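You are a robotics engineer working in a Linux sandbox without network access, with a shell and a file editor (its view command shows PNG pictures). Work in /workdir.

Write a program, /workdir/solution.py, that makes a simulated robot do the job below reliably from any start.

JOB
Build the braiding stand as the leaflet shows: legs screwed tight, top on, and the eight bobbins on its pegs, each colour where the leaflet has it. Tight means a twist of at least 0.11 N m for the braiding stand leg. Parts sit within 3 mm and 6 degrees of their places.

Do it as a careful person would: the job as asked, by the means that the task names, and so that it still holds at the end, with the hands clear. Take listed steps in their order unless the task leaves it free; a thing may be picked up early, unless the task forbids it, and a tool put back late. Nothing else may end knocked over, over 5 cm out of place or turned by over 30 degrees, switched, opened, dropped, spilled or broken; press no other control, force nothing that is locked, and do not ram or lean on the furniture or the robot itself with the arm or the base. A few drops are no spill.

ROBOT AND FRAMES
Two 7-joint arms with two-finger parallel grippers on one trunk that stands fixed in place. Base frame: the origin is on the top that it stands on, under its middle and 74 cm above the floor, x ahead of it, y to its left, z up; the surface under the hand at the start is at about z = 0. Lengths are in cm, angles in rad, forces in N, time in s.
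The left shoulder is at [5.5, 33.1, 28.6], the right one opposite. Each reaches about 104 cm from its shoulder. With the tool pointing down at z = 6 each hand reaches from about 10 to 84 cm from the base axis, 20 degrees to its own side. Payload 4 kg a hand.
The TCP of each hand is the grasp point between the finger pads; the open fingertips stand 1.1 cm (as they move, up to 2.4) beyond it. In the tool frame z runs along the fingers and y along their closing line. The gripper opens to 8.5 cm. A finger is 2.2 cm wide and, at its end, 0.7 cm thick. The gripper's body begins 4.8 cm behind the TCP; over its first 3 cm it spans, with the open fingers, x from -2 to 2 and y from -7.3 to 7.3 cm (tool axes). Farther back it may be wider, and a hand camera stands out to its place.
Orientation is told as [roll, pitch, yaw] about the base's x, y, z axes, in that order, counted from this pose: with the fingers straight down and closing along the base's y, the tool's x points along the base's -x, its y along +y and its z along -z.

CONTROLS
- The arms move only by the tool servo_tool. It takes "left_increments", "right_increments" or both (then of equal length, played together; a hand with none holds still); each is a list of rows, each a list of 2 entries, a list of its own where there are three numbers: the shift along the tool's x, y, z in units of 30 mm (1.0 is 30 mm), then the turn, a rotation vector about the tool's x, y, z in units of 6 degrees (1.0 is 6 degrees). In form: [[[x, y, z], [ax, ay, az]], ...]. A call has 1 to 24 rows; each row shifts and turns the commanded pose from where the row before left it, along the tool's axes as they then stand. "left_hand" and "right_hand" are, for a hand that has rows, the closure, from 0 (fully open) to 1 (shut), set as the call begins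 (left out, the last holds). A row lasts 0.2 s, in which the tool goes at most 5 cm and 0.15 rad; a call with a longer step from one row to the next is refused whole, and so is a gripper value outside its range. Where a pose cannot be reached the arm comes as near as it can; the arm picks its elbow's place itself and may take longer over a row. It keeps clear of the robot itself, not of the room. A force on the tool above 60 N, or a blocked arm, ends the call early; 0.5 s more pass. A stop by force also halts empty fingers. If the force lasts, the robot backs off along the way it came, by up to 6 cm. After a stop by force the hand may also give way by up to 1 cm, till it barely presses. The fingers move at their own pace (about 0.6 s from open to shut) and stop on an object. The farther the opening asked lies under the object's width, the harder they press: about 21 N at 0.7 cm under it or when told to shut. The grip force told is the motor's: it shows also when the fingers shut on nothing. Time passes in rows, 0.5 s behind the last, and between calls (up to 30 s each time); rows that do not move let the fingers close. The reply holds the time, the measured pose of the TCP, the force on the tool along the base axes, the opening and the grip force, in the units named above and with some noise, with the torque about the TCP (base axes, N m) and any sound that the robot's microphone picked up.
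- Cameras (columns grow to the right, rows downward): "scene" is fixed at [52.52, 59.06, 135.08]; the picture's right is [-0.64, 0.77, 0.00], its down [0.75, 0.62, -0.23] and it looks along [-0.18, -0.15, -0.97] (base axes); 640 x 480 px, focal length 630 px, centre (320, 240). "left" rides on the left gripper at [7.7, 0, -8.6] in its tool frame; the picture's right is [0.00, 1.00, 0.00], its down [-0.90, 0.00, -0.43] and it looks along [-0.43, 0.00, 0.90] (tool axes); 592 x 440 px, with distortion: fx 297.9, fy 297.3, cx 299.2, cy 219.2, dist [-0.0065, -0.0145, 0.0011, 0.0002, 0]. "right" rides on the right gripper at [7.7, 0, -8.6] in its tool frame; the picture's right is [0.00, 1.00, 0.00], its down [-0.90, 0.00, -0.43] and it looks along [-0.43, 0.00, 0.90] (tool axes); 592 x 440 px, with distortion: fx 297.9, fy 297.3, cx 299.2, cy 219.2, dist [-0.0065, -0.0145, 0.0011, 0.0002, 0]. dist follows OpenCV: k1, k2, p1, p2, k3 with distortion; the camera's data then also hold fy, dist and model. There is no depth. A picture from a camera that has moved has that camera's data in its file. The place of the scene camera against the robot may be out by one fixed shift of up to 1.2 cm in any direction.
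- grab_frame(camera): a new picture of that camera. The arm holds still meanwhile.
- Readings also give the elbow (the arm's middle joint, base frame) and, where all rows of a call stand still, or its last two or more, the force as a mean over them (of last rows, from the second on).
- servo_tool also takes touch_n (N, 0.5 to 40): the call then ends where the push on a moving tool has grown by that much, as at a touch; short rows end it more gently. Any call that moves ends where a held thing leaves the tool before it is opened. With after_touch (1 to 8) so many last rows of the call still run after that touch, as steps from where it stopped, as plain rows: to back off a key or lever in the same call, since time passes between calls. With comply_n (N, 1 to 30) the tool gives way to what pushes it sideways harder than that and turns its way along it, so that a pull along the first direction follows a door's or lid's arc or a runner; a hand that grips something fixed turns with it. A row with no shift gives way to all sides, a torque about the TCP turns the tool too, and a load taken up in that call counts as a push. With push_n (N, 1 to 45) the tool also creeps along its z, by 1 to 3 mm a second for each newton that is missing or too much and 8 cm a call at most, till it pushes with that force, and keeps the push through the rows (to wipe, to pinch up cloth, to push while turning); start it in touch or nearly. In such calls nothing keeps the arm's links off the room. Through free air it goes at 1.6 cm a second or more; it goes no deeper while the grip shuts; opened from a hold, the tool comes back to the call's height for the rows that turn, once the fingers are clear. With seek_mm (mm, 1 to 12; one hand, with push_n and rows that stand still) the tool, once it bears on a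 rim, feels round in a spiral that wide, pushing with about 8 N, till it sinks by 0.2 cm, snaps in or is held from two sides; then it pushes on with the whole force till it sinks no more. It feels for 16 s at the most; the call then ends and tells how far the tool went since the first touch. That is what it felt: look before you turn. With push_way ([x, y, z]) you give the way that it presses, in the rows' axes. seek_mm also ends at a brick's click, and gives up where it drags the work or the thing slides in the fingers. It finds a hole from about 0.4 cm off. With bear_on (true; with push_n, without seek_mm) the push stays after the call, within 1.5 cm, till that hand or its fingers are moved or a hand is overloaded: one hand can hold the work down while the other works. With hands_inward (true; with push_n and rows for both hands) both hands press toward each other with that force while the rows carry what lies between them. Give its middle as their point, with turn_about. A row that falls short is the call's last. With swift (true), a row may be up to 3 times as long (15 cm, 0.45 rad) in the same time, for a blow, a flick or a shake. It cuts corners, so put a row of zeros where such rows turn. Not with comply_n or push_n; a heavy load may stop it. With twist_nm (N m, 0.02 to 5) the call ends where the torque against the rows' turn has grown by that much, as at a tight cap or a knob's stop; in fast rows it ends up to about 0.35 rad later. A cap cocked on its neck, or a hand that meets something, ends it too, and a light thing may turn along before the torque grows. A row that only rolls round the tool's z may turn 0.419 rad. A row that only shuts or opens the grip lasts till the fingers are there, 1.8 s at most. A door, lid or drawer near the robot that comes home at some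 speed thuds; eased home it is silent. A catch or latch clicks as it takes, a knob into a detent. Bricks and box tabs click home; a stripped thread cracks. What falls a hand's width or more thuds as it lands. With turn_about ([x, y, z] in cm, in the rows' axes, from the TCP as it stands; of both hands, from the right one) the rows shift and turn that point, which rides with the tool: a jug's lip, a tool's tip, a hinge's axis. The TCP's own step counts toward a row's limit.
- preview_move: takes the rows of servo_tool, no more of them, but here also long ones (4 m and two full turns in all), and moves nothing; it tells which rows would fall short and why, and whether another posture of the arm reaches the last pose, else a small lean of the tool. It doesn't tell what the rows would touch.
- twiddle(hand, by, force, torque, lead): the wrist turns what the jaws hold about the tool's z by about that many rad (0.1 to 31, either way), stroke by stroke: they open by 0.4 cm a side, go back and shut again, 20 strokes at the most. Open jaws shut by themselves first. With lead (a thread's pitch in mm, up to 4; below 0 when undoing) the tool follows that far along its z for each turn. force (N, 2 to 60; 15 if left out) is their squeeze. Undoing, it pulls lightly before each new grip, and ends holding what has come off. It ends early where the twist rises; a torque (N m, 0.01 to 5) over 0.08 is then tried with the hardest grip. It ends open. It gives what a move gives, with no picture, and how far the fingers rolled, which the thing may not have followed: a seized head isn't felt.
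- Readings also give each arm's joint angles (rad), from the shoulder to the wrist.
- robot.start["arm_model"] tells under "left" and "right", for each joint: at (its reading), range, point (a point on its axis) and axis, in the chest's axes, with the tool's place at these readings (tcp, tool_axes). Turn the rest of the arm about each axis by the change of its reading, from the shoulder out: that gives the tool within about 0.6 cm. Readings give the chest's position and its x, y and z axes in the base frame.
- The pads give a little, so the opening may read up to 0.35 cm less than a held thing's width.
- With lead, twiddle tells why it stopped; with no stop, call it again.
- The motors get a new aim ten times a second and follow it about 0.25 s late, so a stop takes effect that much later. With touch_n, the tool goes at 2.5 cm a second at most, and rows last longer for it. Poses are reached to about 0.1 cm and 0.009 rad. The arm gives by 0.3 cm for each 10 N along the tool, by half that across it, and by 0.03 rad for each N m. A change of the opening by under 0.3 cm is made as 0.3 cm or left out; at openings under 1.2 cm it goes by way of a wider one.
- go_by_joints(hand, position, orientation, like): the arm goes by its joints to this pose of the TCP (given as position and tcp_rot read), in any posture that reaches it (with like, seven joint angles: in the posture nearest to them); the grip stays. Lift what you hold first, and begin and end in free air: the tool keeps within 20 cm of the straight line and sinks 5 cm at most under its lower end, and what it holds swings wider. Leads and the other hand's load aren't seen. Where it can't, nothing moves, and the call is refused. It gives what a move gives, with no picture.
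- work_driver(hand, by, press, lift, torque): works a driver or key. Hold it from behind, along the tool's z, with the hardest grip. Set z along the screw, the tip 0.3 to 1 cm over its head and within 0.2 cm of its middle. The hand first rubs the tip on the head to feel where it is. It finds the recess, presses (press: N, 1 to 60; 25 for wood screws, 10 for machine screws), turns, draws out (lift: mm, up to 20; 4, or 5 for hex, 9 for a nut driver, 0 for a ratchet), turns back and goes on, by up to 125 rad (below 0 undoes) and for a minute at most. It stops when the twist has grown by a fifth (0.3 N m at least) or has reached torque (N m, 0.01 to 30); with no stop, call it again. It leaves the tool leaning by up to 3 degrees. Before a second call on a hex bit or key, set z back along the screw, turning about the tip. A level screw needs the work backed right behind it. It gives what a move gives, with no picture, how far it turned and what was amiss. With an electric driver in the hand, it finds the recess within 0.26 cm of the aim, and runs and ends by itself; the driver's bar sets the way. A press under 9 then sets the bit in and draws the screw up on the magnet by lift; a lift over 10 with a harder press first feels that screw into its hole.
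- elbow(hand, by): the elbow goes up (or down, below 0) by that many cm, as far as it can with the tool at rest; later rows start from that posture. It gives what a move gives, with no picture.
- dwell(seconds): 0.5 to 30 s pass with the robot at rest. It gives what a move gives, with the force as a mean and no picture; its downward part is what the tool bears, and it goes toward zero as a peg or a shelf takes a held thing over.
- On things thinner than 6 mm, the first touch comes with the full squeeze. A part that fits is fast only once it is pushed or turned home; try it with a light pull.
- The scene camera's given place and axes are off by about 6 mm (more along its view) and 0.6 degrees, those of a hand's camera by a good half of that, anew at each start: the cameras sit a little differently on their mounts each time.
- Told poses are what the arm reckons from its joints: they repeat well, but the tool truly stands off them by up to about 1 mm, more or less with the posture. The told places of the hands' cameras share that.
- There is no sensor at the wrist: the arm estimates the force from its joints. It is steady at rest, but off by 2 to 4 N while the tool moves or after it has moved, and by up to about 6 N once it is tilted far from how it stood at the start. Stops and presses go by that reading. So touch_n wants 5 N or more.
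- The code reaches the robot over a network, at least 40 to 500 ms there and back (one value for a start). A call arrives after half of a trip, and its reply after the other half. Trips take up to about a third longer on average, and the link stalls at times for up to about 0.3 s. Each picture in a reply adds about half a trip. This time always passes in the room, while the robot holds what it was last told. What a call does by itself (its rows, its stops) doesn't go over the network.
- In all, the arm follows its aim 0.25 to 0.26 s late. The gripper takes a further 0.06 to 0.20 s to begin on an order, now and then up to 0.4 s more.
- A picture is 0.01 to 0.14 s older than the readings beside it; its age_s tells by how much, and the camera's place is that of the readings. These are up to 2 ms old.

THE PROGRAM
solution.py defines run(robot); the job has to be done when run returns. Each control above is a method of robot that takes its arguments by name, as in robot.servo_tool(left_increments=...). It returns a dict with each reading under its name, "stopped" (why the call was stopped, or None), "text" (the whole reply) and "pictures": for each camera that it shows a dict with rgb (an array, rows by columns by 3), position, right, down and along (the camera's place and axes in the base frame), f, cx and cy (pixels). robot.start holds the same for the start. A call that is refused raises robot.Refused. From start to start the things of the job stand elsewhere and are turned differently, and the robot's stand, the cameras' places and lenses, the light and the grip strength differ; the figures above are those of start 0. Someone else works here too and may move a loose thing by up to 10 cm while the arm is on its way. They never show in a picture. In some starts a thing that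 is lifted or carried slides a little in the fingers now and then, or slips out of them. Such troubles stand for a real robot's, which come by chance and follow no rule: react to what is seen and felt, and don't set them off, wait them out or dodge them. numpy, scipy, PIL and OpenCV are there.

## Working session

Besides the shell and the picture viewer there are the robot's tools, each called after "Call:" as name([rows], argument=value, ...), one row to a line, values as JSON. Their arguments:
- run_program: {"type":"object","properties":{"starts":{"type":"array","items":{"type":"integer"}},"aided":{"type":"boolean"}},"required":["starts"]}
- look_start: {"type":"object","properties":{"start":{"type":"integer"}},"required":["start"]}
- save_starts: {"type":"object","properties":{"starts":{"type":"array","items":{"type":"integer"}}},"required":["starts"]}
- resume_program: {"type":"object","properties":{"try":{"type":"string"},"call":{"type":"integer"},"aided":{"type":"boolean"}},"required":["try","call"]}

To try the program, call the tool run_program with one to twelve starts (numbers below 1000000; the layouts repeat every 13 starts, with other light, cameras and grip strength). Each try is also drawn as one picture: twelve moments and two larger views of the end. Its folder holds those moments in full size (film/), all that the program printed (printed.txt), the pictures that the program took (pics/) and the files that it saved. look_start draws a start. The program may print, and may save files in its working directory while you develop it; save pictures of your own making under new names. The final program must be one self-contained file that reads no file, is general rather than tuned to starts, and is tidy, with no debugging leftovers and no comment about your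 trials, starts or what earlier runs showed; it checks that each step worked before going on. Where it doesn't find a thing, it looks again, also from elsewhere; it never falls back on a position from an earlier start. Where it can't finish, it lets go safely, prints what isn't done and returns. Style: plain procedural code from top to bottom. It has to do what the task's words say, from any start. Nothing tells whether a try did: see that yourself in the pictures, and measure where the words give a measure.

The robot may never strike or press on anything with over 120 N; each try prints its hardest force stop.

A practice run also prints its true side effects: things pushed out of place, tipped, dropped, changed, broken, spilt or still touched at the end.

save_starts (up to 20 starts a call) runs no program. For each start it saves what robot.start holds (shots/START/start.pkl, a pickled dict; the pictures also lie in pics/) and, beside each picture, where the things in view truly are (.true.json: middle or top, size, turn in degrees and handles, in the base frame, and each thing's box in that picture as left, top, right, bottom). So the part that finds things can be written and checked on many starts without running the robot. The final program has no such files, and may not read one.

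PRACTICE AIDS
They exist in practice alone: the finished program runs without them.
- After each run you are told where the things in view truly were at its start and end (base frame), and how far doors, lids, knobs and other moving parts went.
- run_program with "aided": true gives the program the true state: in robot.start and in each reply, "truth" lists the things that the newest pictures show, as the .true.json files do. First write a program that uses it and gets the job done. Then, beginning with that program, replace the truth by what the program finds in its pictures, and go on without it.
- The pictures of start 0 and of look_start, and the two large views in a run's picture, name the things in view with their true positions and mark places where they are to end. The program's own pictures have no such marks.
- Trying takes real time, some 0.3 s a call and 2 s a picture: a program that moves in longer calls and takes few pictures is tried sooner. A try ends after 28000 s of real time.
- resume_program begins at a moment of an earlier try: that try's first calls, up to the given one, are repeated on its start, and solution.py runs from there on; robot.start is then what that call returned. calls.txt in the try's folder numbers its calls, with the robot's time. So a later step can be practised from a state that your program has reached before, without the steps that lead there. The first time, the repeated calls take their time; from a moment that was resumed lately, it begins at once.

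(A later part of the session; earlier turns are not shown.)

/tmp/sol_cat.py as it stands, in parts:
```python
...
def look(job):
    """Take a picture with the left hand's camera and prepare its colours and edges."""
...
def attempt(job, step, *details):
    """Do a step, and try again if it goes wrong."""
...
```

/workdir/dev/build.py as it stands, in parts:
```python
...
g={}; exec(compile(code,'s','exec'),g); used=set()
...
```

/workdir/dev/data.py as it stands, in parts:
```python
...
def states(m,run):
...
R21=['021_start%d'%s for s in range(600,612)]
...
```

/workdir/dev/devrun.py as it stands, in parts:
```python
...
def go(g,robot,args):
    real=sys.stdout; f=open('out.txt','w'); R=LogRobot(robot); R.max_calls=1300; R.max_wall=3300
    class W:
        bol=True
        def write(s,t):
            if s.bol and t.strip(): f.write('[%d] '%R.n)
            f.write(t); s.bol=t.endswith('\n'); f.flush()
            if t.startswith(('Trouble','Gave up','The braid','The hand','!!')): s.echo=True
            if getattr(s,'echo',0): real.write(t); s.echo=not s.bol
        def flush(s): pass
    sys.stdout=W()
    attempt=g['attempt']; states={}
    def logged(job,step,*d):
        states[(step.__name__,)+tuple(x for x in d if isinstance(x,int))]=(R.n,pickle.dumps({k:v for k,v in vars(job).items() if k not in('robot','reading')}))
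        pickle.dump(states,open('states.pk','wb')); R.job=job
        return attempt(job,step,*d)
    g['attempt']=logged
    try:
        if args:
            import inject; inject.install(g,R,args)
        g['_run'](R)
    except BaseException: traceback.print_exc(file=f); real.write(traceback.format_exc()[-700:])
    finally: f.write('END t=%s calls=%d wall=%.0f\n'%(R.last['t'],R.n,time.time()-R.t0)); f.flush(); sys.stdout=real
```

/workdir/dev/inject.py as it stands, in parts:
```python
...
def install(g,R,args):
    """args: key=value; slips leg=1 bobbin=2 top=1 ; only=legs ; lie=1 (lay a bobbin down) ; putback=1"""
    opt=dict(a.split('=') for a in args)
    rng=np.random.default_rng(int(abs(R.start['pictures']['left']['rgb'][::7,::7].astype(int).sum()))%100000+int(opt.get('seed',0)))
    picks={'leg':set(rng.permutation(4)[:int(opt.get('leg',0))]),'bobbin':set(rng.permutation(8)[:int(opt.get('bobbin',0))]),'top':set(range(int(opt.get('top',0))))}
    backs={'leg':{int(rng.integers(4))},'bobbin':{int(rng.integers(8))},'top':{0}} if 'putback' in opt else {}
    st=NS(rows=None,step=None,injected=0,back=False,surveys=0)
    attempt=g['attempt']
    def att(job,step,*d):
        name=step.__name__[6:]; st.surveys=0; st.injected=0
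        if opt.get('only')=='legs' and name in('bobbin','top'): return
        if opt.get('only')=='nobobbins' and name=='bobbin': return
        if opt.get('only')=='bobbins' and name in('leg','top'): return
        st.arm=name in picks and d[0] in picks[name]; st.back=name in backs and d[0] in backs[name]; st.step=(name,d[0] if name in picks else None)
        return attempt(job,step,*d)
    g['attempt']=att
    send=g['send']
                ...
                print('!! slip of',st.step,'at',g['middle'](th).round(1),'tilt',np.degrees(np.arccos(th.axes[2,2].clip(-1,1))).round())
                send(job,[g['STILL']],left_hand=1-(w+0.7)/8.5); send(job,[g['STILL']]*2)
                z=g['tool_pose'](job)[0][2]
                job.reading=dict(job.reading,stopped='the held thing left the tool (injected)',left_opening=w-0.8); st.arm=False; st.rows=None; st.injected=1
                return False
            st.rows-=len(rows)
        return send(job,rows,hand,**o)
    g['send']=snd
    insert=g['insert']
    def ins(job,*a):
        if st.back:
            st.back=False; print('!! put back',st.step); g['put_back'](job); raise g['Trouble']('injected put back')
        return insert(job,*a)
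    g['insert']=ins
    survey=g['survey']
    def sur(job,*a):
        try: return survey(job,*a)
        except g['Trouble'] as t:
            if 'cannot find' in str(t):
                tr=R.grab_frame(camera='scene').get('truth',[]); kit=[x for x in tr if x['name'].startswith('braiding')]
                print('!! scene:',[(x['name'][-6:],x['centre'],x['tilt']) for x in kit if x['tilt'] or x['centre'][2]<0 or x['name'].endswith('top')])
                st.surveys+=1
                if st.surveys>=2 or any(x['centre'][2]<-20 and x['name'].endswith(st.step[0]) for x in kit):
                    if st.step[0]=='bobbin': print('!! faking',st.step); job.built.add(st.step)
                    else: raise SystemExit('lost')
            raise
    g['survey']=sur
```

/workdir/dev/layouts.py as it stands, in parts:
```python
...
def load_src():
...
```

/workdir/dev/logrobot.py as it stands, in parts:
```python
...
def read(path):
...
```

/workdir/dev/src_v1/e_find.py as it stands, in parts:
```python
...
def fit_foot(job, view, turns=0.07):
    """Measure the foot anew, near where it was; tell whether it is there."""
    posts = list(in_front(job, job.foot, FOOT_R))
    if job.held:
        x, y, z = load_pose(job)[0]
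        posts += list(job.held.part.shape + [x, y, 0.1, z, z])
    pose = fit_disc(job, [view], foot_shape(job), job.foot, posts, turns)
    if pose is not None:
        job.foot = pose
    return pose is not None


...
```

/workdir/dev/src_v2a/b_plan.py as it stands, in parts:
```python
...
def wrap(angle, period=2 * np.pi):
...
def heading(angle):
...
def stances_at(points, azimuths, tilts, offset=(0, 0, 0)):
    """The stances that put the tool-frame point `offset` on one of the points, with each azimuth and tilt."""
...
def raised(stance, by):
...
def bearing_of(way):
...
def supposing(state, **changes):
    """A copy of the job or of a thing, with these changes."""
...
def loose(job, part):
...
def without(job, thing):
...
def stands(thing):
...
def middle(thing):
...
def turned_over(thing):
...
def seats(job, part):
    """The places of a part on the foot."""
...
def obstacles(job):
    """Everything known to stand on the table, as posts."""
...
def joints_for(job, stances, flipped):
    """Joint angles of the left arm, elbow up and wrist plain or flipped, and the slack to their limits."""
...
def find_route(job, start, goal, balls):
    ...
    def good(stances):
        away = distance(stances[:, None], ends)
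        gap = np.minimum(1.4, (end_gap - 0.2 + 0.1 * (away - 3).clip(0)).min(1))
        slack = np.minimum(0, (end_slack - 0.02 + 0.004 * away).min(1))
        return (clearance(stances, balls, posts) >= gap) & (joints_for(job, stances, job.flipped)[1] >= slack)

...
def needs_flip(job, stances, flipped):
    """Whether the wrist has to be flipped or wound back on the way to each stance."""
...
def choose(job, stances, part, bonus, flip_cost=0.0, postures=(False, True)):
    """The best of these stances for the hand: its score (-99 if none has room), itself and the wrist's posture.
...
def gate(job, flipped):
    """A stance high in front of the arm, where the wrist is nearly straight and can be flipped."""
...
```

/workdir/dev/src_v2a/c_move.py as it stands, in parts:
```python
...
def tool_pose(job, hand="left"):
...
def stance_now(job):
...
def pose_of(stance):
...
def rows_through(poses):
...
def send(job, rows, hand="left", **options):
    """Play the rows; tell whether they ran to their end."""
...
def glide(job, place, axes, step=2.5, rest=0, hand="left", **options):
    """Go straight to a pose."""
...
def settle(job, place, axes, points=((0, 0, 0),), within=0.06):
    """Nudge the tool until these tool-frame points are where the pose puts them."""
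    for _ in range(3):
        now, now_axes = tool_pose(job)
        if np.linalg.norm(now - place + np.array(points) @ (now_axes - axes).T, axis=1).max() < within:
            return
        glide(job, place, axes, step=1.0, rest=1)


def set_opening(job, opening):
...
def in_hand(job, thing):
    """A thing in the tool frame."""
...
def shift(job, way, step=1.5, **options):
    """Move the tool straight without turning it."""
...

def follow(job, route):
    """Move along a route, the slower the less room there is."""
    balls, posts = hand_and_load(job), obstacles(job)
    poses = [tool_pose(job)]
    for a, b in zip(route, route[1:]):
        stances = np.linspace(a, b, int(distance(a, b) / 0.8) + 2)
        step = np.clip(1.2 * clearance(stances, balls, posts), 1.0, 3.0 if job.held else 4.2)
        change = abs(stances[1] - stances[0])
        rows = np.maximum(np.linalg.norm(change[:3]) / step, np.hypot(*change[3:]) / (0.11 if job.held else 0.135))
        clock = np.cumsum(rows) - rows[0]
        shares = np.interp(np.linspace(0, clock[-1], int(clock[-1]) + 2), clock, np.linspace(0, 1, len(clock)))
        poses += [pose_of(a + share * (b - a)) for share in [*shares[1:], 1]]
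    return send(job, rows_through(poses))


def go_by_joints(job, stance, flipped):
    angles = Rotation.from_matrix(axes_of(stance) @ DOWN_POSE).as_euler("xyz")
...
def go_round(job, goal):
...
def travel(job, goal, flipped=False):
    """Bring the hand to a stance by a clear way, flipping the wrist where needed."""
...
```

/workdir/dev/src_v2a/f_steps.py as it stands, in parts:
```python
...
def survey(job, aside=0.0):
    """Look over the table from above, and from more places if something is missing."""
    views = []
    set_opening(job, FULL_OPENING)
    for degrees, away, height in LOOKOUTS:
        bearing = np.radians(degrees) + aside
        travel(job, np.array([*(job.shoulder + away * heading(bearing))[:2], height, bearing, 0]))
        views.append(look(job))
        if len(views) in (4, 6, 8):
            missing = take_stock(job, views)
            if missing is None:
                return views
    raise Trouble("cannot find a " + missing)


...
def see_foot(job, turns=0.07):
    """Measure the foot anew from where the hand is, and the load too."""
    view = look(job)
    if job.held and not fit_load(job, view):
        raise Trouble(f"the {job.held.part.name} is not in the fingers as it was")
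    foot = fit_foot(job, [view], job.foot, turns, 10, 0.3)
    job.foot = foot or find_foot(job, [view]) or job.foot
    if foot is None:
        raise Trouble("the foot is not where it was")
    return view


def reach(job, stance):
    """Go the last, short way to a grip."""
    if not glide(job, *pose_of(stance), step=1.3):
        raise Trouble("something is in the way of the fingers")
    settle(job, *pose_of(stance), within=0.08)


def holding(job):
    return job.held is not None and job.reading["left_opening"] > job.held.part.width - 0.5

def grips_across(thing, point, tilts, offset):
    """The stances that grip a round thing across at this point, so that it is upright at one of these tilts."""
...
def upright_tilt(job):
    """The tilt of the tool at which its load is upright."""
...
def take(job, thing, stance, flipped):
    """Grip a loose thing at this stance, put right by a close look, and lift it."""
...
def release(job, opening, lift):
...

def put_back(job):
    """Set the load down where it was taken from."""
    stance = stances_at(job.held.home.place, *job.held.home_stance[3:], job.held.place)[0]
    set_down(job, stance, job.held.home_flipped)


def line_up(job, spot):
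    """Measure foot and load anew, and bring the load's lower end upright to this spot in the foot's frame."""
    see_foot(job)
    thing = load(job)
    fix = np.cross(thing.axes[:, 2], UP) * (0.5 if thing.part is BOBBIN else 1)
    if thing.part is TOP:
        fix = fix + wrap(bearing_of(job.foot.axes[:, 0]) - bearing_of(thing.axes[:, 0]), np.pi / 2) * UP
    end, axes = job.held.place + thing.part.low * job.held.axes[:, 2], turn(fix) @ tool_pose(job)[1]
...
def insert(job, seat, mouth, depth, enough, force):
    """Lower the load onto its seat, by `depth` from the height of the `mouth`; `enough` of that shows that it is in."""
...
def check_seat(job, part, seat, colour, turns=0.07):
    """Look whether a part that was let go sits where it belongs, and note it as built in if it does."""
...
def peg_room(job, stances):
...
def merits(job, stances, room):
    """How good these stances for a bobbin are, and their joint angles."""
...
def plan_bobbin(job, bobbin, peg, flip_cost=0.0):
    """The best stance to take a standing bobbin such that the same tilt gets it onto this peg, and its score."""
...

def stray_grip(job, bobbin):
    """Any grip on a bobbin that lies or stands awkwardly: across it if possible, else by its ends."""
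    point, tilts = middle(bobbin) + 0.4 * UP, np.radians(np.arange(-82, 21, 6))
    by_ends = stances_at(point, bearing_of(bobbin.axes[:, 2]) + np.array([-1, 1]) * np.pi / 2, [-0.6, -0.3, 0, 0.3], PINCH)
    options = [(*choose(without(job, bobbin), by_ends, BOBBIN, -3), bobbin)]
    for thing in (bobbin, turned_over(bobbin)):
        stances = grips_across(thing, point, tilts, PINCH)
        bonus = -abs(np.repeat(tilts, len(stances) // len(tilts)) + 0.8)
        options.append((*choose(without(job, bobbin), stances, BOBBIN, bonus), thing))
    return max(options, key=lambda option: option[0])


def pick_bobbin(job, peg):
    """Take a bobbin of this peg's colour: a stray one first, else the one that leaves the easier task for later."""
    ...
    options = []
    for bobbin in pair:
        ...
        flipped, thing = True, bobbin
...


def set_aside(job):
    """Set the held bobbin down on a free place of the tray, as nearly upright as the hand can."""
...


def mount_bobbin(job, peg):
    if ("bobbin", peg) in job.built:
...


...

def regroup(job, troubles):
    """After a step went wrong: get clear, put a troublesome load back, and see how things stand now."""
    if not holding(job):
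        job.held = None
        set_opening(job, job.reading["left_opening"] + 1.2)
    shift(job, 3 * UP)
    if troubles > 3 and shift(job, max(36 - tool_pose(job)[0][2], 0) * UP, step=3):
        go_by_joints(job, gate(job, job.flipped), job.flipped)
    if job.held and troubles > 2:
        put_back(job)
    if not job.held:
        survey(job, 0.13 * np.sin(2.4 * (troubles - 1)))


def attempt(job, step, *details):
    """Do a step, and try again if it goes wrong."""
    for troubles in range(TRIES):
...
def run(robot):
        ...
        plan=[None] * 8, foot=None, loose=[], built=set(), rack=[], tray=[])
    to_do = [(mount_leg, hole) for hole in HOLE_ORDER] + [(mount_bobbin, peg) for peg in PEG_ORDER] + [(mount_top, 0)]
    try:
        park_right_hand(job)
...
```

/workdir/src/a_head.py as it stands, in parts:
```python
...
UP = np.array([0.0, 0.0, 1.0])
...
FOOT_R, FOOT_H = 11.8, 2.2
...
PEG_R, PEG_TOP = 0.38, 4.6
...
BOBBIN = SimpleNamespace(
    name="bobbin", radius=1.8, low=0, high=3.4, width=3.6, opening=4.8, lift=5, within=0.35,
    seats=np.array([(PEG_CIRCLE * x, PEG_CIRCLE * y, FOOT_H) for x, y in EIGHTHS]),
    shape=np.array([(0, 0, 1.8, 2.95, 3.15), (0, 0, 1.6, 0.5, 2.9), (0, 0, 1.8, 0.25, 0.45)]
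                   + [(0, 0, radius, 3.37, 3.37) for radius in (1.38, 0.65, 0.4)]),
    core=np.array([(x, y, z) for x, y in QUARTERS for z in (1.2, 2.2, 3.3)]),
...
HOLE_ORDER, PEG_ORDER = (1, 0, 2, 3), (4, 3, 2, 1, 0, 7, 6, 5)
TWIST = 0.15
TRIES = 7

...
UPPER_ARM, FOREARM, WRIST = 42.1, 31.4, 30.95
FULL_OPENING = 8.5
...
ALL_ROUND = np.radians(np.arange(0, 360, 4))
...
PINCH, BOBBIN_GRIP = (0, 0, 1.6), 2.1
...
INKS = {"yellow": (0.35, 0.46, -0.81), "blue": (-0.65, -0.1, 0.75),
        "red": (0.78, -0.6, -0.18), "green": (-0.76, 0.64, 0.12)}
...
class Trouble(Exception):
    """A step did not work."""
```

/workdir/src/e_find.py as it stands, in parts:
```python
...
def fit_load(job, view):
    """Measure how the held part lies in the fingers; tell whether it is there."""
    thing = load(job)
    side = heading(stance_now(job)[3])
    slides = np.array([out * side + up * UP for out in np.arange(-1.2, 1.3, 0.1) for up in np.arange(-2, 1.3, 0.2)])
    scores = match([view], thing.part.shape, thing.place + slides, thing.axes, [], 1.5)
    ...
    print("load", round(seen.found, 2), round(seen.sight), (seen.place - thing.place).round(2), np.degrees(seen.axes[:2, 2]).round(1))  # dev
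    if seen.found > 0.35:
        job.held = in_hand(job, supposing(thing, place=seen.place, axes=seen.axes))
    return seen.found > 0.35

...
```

```bash
cd /workdir; export OMP_NUM_THREADS=1; cat > /tmp/ed.py <<'E'
def sub(f,a,b):
    s=open('/workdir/src/'+f).read(); assert s.count(a)==1,(f,a,s.count(a)); open('/workdir/src/'+f,'w').write(s.replace(a,b))
def fn(f,name,new):
    import re
    s=open('/workdir/src/'+f).read(); m=re.search(r'^def %s\(.*?(?=^\n\n(?:def |# -|class )|\Z)'%name,s,re.S|re.M); assert m,name
    open('/workdir/src/'+f,'w').write(s[:m.start()]+new.strip('\n')+'\n'+s[m.end():])
E
cp /tmp/ed.py dev/ed.py; python - <<'E'
import sys; sys.path.insert(0,'dev')
from ed import *
sub('e_find.py','np.arange(-2, 1.3, 0.2)','np.arange(-2, 0.7, 0.2)')
sub('e_find.py','''    if seen.found > 0.35:
        job.held = in_hand(job, supposing(thing, place=seen.place, axes=seen.axes))
    return seen.found > 0.35''','''    if seen.found < 0.45:
        raise Trouble(f"the {thing.part.name} is not in the fingers as it was")
    job.held = in_hand(job, supposing(thing, place=seen.place, axes=seen.axes))''')
sub('e_find.py','in the fingers; tell whether it is there."""','in the fingers."""')
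sub('f_steps.py','''    if job.held and not fit_load(job, view):
        raise Trouble(f"the {job.held.part.name} is not in the fingers as it was")
''','''    if job.held:
        fit_load(job, view)
''')
sub('b_plan.py','''        gap = np.minimum(1.4, (end_gap - 0.2 + 0.1 * (away - 3).clip(0)).min(1))
''','''        gap = np.minimum(1.4, np.where(away < 3, end_gap, end_gap.clip(0) + 0.1 * (away - 3)).min(1) - 0.2)
''')
sub('c_move.py','''        if np.linalg.norm(now - place + np.array(points) @ (now_axes - axes).T, axis=1).max() < within:
            return
''','''        off = np.linalg.norm(now - place + np.array(points) @ (now_axes - axes).T, axis=1).max()
        if off < within or job.reading["left_contact_force"][2] > 9:
            return
''')
sub('c_move.py','''    """Nudge the tool until these tool-frame points are where the pose puts them."""''','''    """Nudge the tool until these tool-frame points are where the pose puts them, unless it bears on something."""''')
sub('c_move.py','''def follow(job, route):''','''def keep_elbow_up(job):
    """Lift the elbow if it has drifted down to one side, where the plans do not expect the arm."""
    lean = joints_for(job, stance_now(job), job.flipped)[0][0, 1]
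    sag = job.shoulder[2] + UPPER_ARM * np.cos(lean) - job.reading["left_elbow"][2]
    if sag > 2:
        print("elbow", round(sag, 1), job.reading["left_position"], job.reading["left_joint angles"])  # dev
        job.reading = job.robot.elbow(hand="left", by=sag + 1)
        print("elbow after", job.reading["left_position"], job.reading["left_joint angles"], job.reading["stopped"])  # dev


def follow(job, route):''')
sub('c_move.py','''    return send(job, rows_through(poses))


def go_by''','''    for first in range(0, len(poses) - 1, 14):
        if not send(job, rows_through(poses[first:first + 15])):
            return False
        keep_elbow_up(job)
    return True


def go_by''')
sub('f_steps.py','''    set_opening(job, FULL_OPENING)
    for degrees''','''    for degrees''')
sub('f_steps.py','''        views.append(look(job))
        if len(views) in''','''        if not views:
            set_opening(job, FULL_OPENING)
        views.append(look(job))
        if len(views) in''')
fn('f_steps.py','reach','''
def reach(job, stance):
    """Go the last, short way to a grip; a fingertip may come to rest on the tray's rim just before."""
    place, axes = pose_of(stance)
    if glide(job, place, axes, step=1.3, touch_n=14):
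        settle(job, place, axes, within=0.08)
    elif np.linalg.norm(tool_pose(job)[0] - place) > 0.8:
        raise Trouble("something is in the way of the fingers")
''')
fn('f_steps.py','stray_grip','''
def stray_grip(job, bobbin):
    """Any grip on a bobbin that lies or stands awkwardly: across it if possible, else by its ends."""
    point, tilts = middle(bobbin) + 0.4 * UP, np.radians(np.arange(-94, 21, 6))
    crosswise = bearing_of(bobbin.axes[:, 2]) + np.array([-1, 1]) * np.pi / 2
    by_ends = stances_at(point, crosswise, np.arange(-1.1, 0.8, 0.1), PINCH)
    options = [(*choose(without(job, bobbin), by_ends, BOBBIN, -3 - 0.3 * abs(by_ends[:, 4])), bobbin)]
    for thing in (bobbin, turned_over(bobbin)):
        stances = grips_across(thing, point, tilts, PINCH)
        bonus = -abs(np.repeat(tilts, len(stances) // len(tilts)) + 0.8)
        options.append((*choose(without(job, bobbin), stances, BOBBIN, bonus), thing))
    return max(options, key=lambda option: option[0])
''')
fn('f_steps.py','pick_bobbin','''
def open_pegs(job, colours=INKS):
    return [peg for peg in PEG_ORDER if ("bobbin", peg) not in job.built and job.plan[peg] in colours]


def bobbin_grips(job, colour):
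    """The grips on the bobbins of a colour, scored so that a stray one comes first, else the one that leaves
    the easier task for later."""
    peg, *later = open_pegs(job, [colour])
    pair, options = [bobbin for bobbin in loose(job, BOBBIN) if bobbin.colour == colour], []
    for bobbin in pair:
        score, stance = plan_bobbin(job, bobbin, peg, 0.3)
        flipped, thing = True, bobbin
        if score < -10:
            score, stance, flipped, thing = stray_grip(job, bobbin)
            score -= 4
        outlook = sum(max(plan_bobbin(job, other, k)[0], -8) for other in pair if other is not bobbin for k in later)
        stray = not stands(bobbin) or bobbin.place[2] > 1.2
        if score > -20:
            options.append((score + outlook + 20 * stray, stance, flipped, bobbin, thing))
    return options


def pick_bobbin(job):
    """Take a bobbin for the next peg; one that is hemmed in by others has to wait till they are gone."""
    options = next(filter(None, (bobbin_grips(job, job.plan[peg]) for peg in open_pegs(job))), None)
    if options is None:
        raise Trouble("the hand cannot get at a bobbin")
    score, stance, flipped, bobbin, thing = max(options, key=lambda option: option[0])
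    print("plan", bobbin.colour, round(score, 2), stance.round(2), flipped)  # dev
    job.loose = [*without(job, bobbin).loose, thing]
    take(job, thing, stance, flipped)
''')
fn('f_steps.py','set_aside','''
def held_across(job):
    return abs(job.held.axes[1, 2]) < 0.3


def aside_stance(job):
    """The best stance to set the held bobbin down on a free place of the tray, as nearly upright as can be."""
    free = [place + 1.9 * UP for place in job.tray
            if all(np.linalg.norm((place - middle(thing))[:2]) > 4.5 for thing in job.loose)]
    upright = upright_tilt(job) if held_across(job) else -0.3
    stances = stances_at(free or middle(job.held.home), ALL_ROUND[::2], upright + np.arange(0, 0.6, 0.14), middle(job.held))
    lean = joints_for(job, stances, False)[0][:, 1]
    return choose(job, stances, BOBBIN, -3 * held_across(job) * (stances[:, 4] - upright) - 0.3 * lean, 1)
''')
fn('f_steps.py','put_back','''
def put_back(job):
    """Set the load down: a bobbin on the tray if there is room, else where it was taken from."""
    score, stance, flipped = aside_stance(job) if job.held.part is BOBBIN else (-99, None, None)
    if score < -20:
        stance = stances_at(job.held.home.place, *job.held.home_stance[3:], job.held.place)[0]
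        flipped = job.held.home_flipped
    part = job.held.part
    travel(job, raised(stance, part.lift), flipped)
    settle(job, *pose_of(raised(stance, part.lift)))
    shift(job, -(part.lift + 0.6) * UP, step=0.5, touch_n=9)
    release(job, part.opening, part.lift)
''')
s=open('src/f_steps.py').read()
import re
s=re.sub(r'def set_down\(.*?\n\n\n','',s,flags=re.S,count=1); open('src/f_steps.py','w').write(s)
fn('f_steps.py','mount_bobbin','''
def mount_bobbin(job, number):
    if len(PEG_ORDER) - len(open_pegs(job)) >= number:
        return
    if job.held is None:
        pick_bobbin(job)
    peg = open_pegs(job, [job.held.colour])[0]
    stances = stances_at(seats(job, BOBBIN)[peg], ALL_ROUND, upright_tilt(job), job.held.place)
    merit, joints = merits(job, stances, peg_room(job, stances))
    if merit.max() < -10 or not held_across(job) or not -1.2 < upright_tilt(job) < 0.3:
        put_back(job)
        raise Trouble("the bobbin needs another grip")
    merit = 1.5 * merit - 0.3 * needs_flip(job, stances, True) - 0.05 * abs(joints - job.reading["left_joint angles"]).sum(1)
    print("peg", peg, stances[merit.argmax()].round(2), peg_room(job, stances)[merit.argmax()].round(2))  # dev
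    travel(job, raised(stances[merit.argmax()], 4), True)
    insert(job, peg, PEG_TOP, PEG_TOP - FOOT_H, 1.2, 9)
    release(job, 4.2, 4.5)
    check_seat(job, BOBBIN, peg, job.plan[peg])
''')
fn('f_steps.py','regroup','''
def regroup(job, troubles):
    """After a step went wrong: get clear, put a troublesome load down, and see how things stand now."""
    if not holding(job):
        job.held = None
        set_opening(job, job.reading["left_opening"] + 0.8)
    shift(job, 3 * UP)
    if troubles % 4 == 0:
        shift(job, max(32 - tool_pose(job)[0][2], 0) * UP, step=3)
        go_round(job, gate(job, job.flipped))
        go_by_joints(job, gate(job, job.flipped), job.flipped)
    if job.held and troubles > 1 and troubles % 2:
        put_back(job)
    if not job.held:
        survey(job, 0.13 * np.sin(2.4 * (troubles - 1)))
''')
sub('f_steps.py','''    to_do = [(mount_leg, hole) for hole in HOLE_ORDER] + [(mount_bobbin, peg) for peg in PEG_ORDER] + [(mount_top, 0)]
''','''    to_do = [(mount_leg, hole) for hole in HOLE_ORDER] + [(mount_bobbin, k) for k in range(1, 9)] + [(mount_top, 0)]
''')
sub('a_head.py','TRIES = 7','TRIES = 9')
E
python dev/build.py dev
cat > dev/t_mc.py <<'E'
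from data import *
import io,contextlib,time
m=load_src()
for a in sys.argv[2:]: exec(a,vars(m))
rng=np.random.default_rng(int(sys.argv[1])); out=[]
def sample(job,b,peg):
    tr=np.array(job.tray)[:,:2]; c=tr.mean(0); ax=np.linalg.svd(tr-c)[2]
    def in_tray(p,mg): return (abs(ax@(p-c))<np.array([14,7.5])+mg).all()
    others=np.array([t.place[:2] for t in m.loose(job,m.BOBBIN) if t is not b]).reshape(-1,2)
    posts=m.obstacles(m.without(job,b))
    for _ in range(200):
        s=rng.random()**1.5; p=b.place[:2]*(1-s)+s*m.seats(job,m.BOBBIN)[peg,:2]+rng.normal(size=2)*1.5
        on_foot=np.linalg.norm(p-job.foot.place[:2])<11.5; tray=in_tray(p,0)
        ang=rng.uniform(0,2*np.pi); d=m.heading(ang)[:2]; axis=m.heading(ang+np.pi/2+rng.normal()*0.1)
        def free(p):
            z=2.2 if on_foot else 0.4*tray; P=posts[(posts[:,4]>z+0.5)&(posts[:,3]<z+3)]
            pts=np.array([p+axis[:2]*a+d*e for a in(-1.7,0,1.7) for e in(-1.7,0,1.7)])
            if (np.linalg.norm(pts[:,None]-P[:,:2],axis=2)<P[:,2]).any(): return False
            if on_foot: return True
            return all(in_tray(q,-0.3) for q in pts) if tray else not any(in_tray(q,0) for q in pts)
        if not free(p): continue
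        for _ in range(int(rng.exponential(9)/0.2)):
            if on_foot and np.linalg.norm(p-job.foot.place[:2])>11.8: on_foot=False; p=p+d*2.2
            if not free(p+0.2*d): break
            p=p+0.2*d
        if p[0]>44 or p[0]<2.5 or not free(p): continue
        z=(2.2 if on_foot else 0.4*tray)+1.8; axes=np.array([m.UP,np.cross(axis,m.UP),axis]).T
        return m.supposing(b,place=np.array([*p,z])-1.7*axis,axes=axes)
for run in [r for r in R21 if r[-3:] in('602','603','604','605','606','608','609','611')]:
    st=states(m,run)
    for peg in m.PEG_ORDER:
        job=st[('mount_bobbin',peg)][1]; job.reading={'left_joint angles':[0,0,0,2,0,-1,0]}
        if ('bobbin',peg) in job.built: continue
        for k in range(2):
            b=rng.choice([t for t in m.loose(job,m.BOBBIN) if t.colour==job.plan[peg]]); s=sample(job,b,peg)
            now=m.supposing(job,loose=m.without(job,b).loose+[s]); late=m.supposing(job,loose=m.loose(job,m.TOP)+[s],built=job.built|{('bobbin',k) for k in range(8) if k!=peg})
            with contextlib.redirect_stdout(io.StringIO()):
                r=[m.stray_grip(j,s) for j in(now,late)]; j,g=(now,r[0]) if r[0][0]>-20 else (late,r[1]); kind='none'
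                if g[0]>-20:
                    p,a=m.pose_of(g[1]); th=g[3]; j=m.without(j,s); j.flipped=g[2]; j.held=m.supposing(th,place=a.T@(th.place-p),axes=a.T@th.axes,home=th)
                    ss=m.stances_at(m.seats(j,m.BOBBIN)[peg],m.ALL_ROUND,m.upright_tilt(j),j.held.place)
                    if m.held_across(j) and -1.2<m.upright_tilt(j)<0.3 and m.merits(j,ss,m.peg_room(j,ss))[0].max()>-10: kind='direct'
                    else: kind=('stand' if m.held_across(j) else 'ends')+('' if m.aside_stance(j)[0]>-20 else ' NOPLACE')
            out.append(('now ' if r[0][0]>-20 else 'late ')+kind)
            if 'none' in kind or 'NOPL' in kind: print(run[-3:],peg,out[-1],m.middle(s).round(1),'rel foot %.1f'%np.linalg.norm((m.middle(s)-job.foot.place)[:2]),'axis vs radial %.0f'%np.degrees(m.wrap(m.bearing_of(s.axes[:,2])-m.bearing_of(m.middle(s)-job.foot.place),np.pi)),flush=True)
from collections import Counter; print(Counter(out))
E
cd dev; (python t_mc.py 0 > /tmp/l1.txt 2>&1 &  python t_mc.py 0 BOBBIN.opening=4.3 > /tmp/l2.txt 2>&1; wait); tail -n 35 /tmp/l1.txt /tmp/l2.txt
```

```text
1448 lines
unused: ['_run']
twice: set()
==> /tmp/l1.txt <==
602 4 late none [15.1 42.3  4. ] rel foot 11.1 axis vs radial 74
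602 4 late none [15.9 36.1  4. ] rel foot 10.8 axis vs radial -44
602 6 late none [21.  40.4  4. ] rel foot 5.1 axis vs radial 57
602 5 late none [27.2 37.7  4. ] rel foot 2.5 axis vs radial -45
603 4 late none [17.4 32.3  4. ] rel foot 9.5 axis vs radial -18
603 7 late none [36.5 31.2  4. ] rel foot 9.6 axis vs radial 52
603 7 late none [29.  33.4  4. ] rel foot 2.5 axis vs radial 90
603 5 late none [28.3 36.7  4. ] rel foot 5.0 axis vs radial 10
605 7 late none [37.4 37.8  4. ] rel foot 9.8 axis vs radial 50
606 7 late none [29.3 40.5  4. ] rel foot 2.1 axis vs radial 0
606 5 late none [28.7 36.6  4. ] rel foot 3.0 axis vs radial -62
606 5 late none [25.6 33.4  4. ] rel foot 6.2 axis vs radial -26
608 4 late none [13.8 36.4  1.8] rel foot 14.3 axis vs radial 20
609 2 late none [24.4 33.5  4. ] rel foot 9.0 axis vs radial -0
609 7 late none [37.8 26.2  4. ] rel foot 7.2 axis vs radial 16
Counter({'now direct': 82, 'now ends': 22, 'late none': 15, 'now stand': 6, 'late direct': 3})

==> /tmp/l2.txt <==
602 4 late none [15.1 42.3  4. ] rel foot 11.1 axis vs radial 74
602 4 late none [15.9 36.1  4. ] rel foot 10.8 axis vs radial -44
602 6 late none [21.  40.4  4. ] rel foot 5.1 axis vs radial 57
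602 5 late none [27.2 37.7  4. ] rel foot 2.5 axis vs radial -45
603 4 late none [17.4 32.3  4. ] rel foot 9.5 axis vs radial -18
603 7 late none [36.5 31.2  4. ] rel foot 9.6 axis vs radial 52
603 7 late none [29.  33.4  4. ] rel foot 2.5 axis vs radial 90
603 5 late none [28.3 36.7  4. ] rel foot 5.0 axis vs radial 10
604 3 late none [23.3 42.1  4. ] rel foot 8.5 axis vs radial -23
605 7 late none [37.4 37.8  4. ] rel foot 9.8 axis vs radial 50
606 5 late none [28.7 36.6  4. ] rel foot 3.0 axis vs radial -62
606 5 late none [25.6 33.4  4. ] rel foot 6.2 axis vs radial -26
608 4 late none [13.8 36.4  1.8] rel foot 14.3 axis vs radial 20
609 2 late none [24.4 33.5  4. ] rel foot 9.0 axis vs radial -0
609 7 late none [37.8 26.2  4. ] rel foot 7.2 axis vs radial 16
Counter({'now direct': 87, 'now ends': 20, 'late none': 15, 'now stand': 3, 'late direct': 3})
```

```bash
cd /workdir; python - <<'E'
s=open('dev/inject.py').read()
s=s.replace("set(rng.permutation(8)[:","set(1+rng.permutation(8)[:").replace("{int(rng.integers(8))}","{1+int(rng.integers(8))}")
s=s.replace("""        return attempt(job,step,*d)
    g['attempt']""","""        if name=='top' and getattr(st,'failed',0): return
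        try: return attempt(job,step,*d)
        except g['Trouble'] as t:
            if name not in('leg','bobbin') or job.held or getattr(st,'failed',0)>1: raise
            print('!! FAILED',st.step); st.failed=getattr(st,'failed',0)+1
    g['attempt']""")
s=s.replace("""                    if st.step[0]=='bobbin': print('!! faking',st.step); job.built.add(st.step)
                    else: raise SystemExit('lost')""","""                    if st.step[0]=='bobbin':
                        k=next(k for k in g['open_pegs'](job) if g['lacking'](job,g['BOBBIN'],job.plan[k])); print('!! FAKING',k); job.built.add(('bobbin',k))
                    elif st.step[0]=='leg': print('!! FAKING',st.step); job.built.add(st.step); st.failed=1; st.skip=1
                    else: raise SystemExit('lost')""")
s=s.replace("""    insert=g['insert']""","""    tighten=g['tighten_leg']
    def tl(job,hole):
        if getattr(st,'skip',0): st.skip=0; return
        return tighten(job,hole)
    g['tighten_leg']=tl
    insert=g['insert']""")
open('dev/inject.py','w').write(s)
E
sed -i 's/R.max_wall=3300/R.max_wall=2900/' dev/devrun.py
python dev/build.py dev leg=1 bobbin=2 lo=4 hi=20
```

```text
1448 lines
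unused: ['_run']
twice: set()
```

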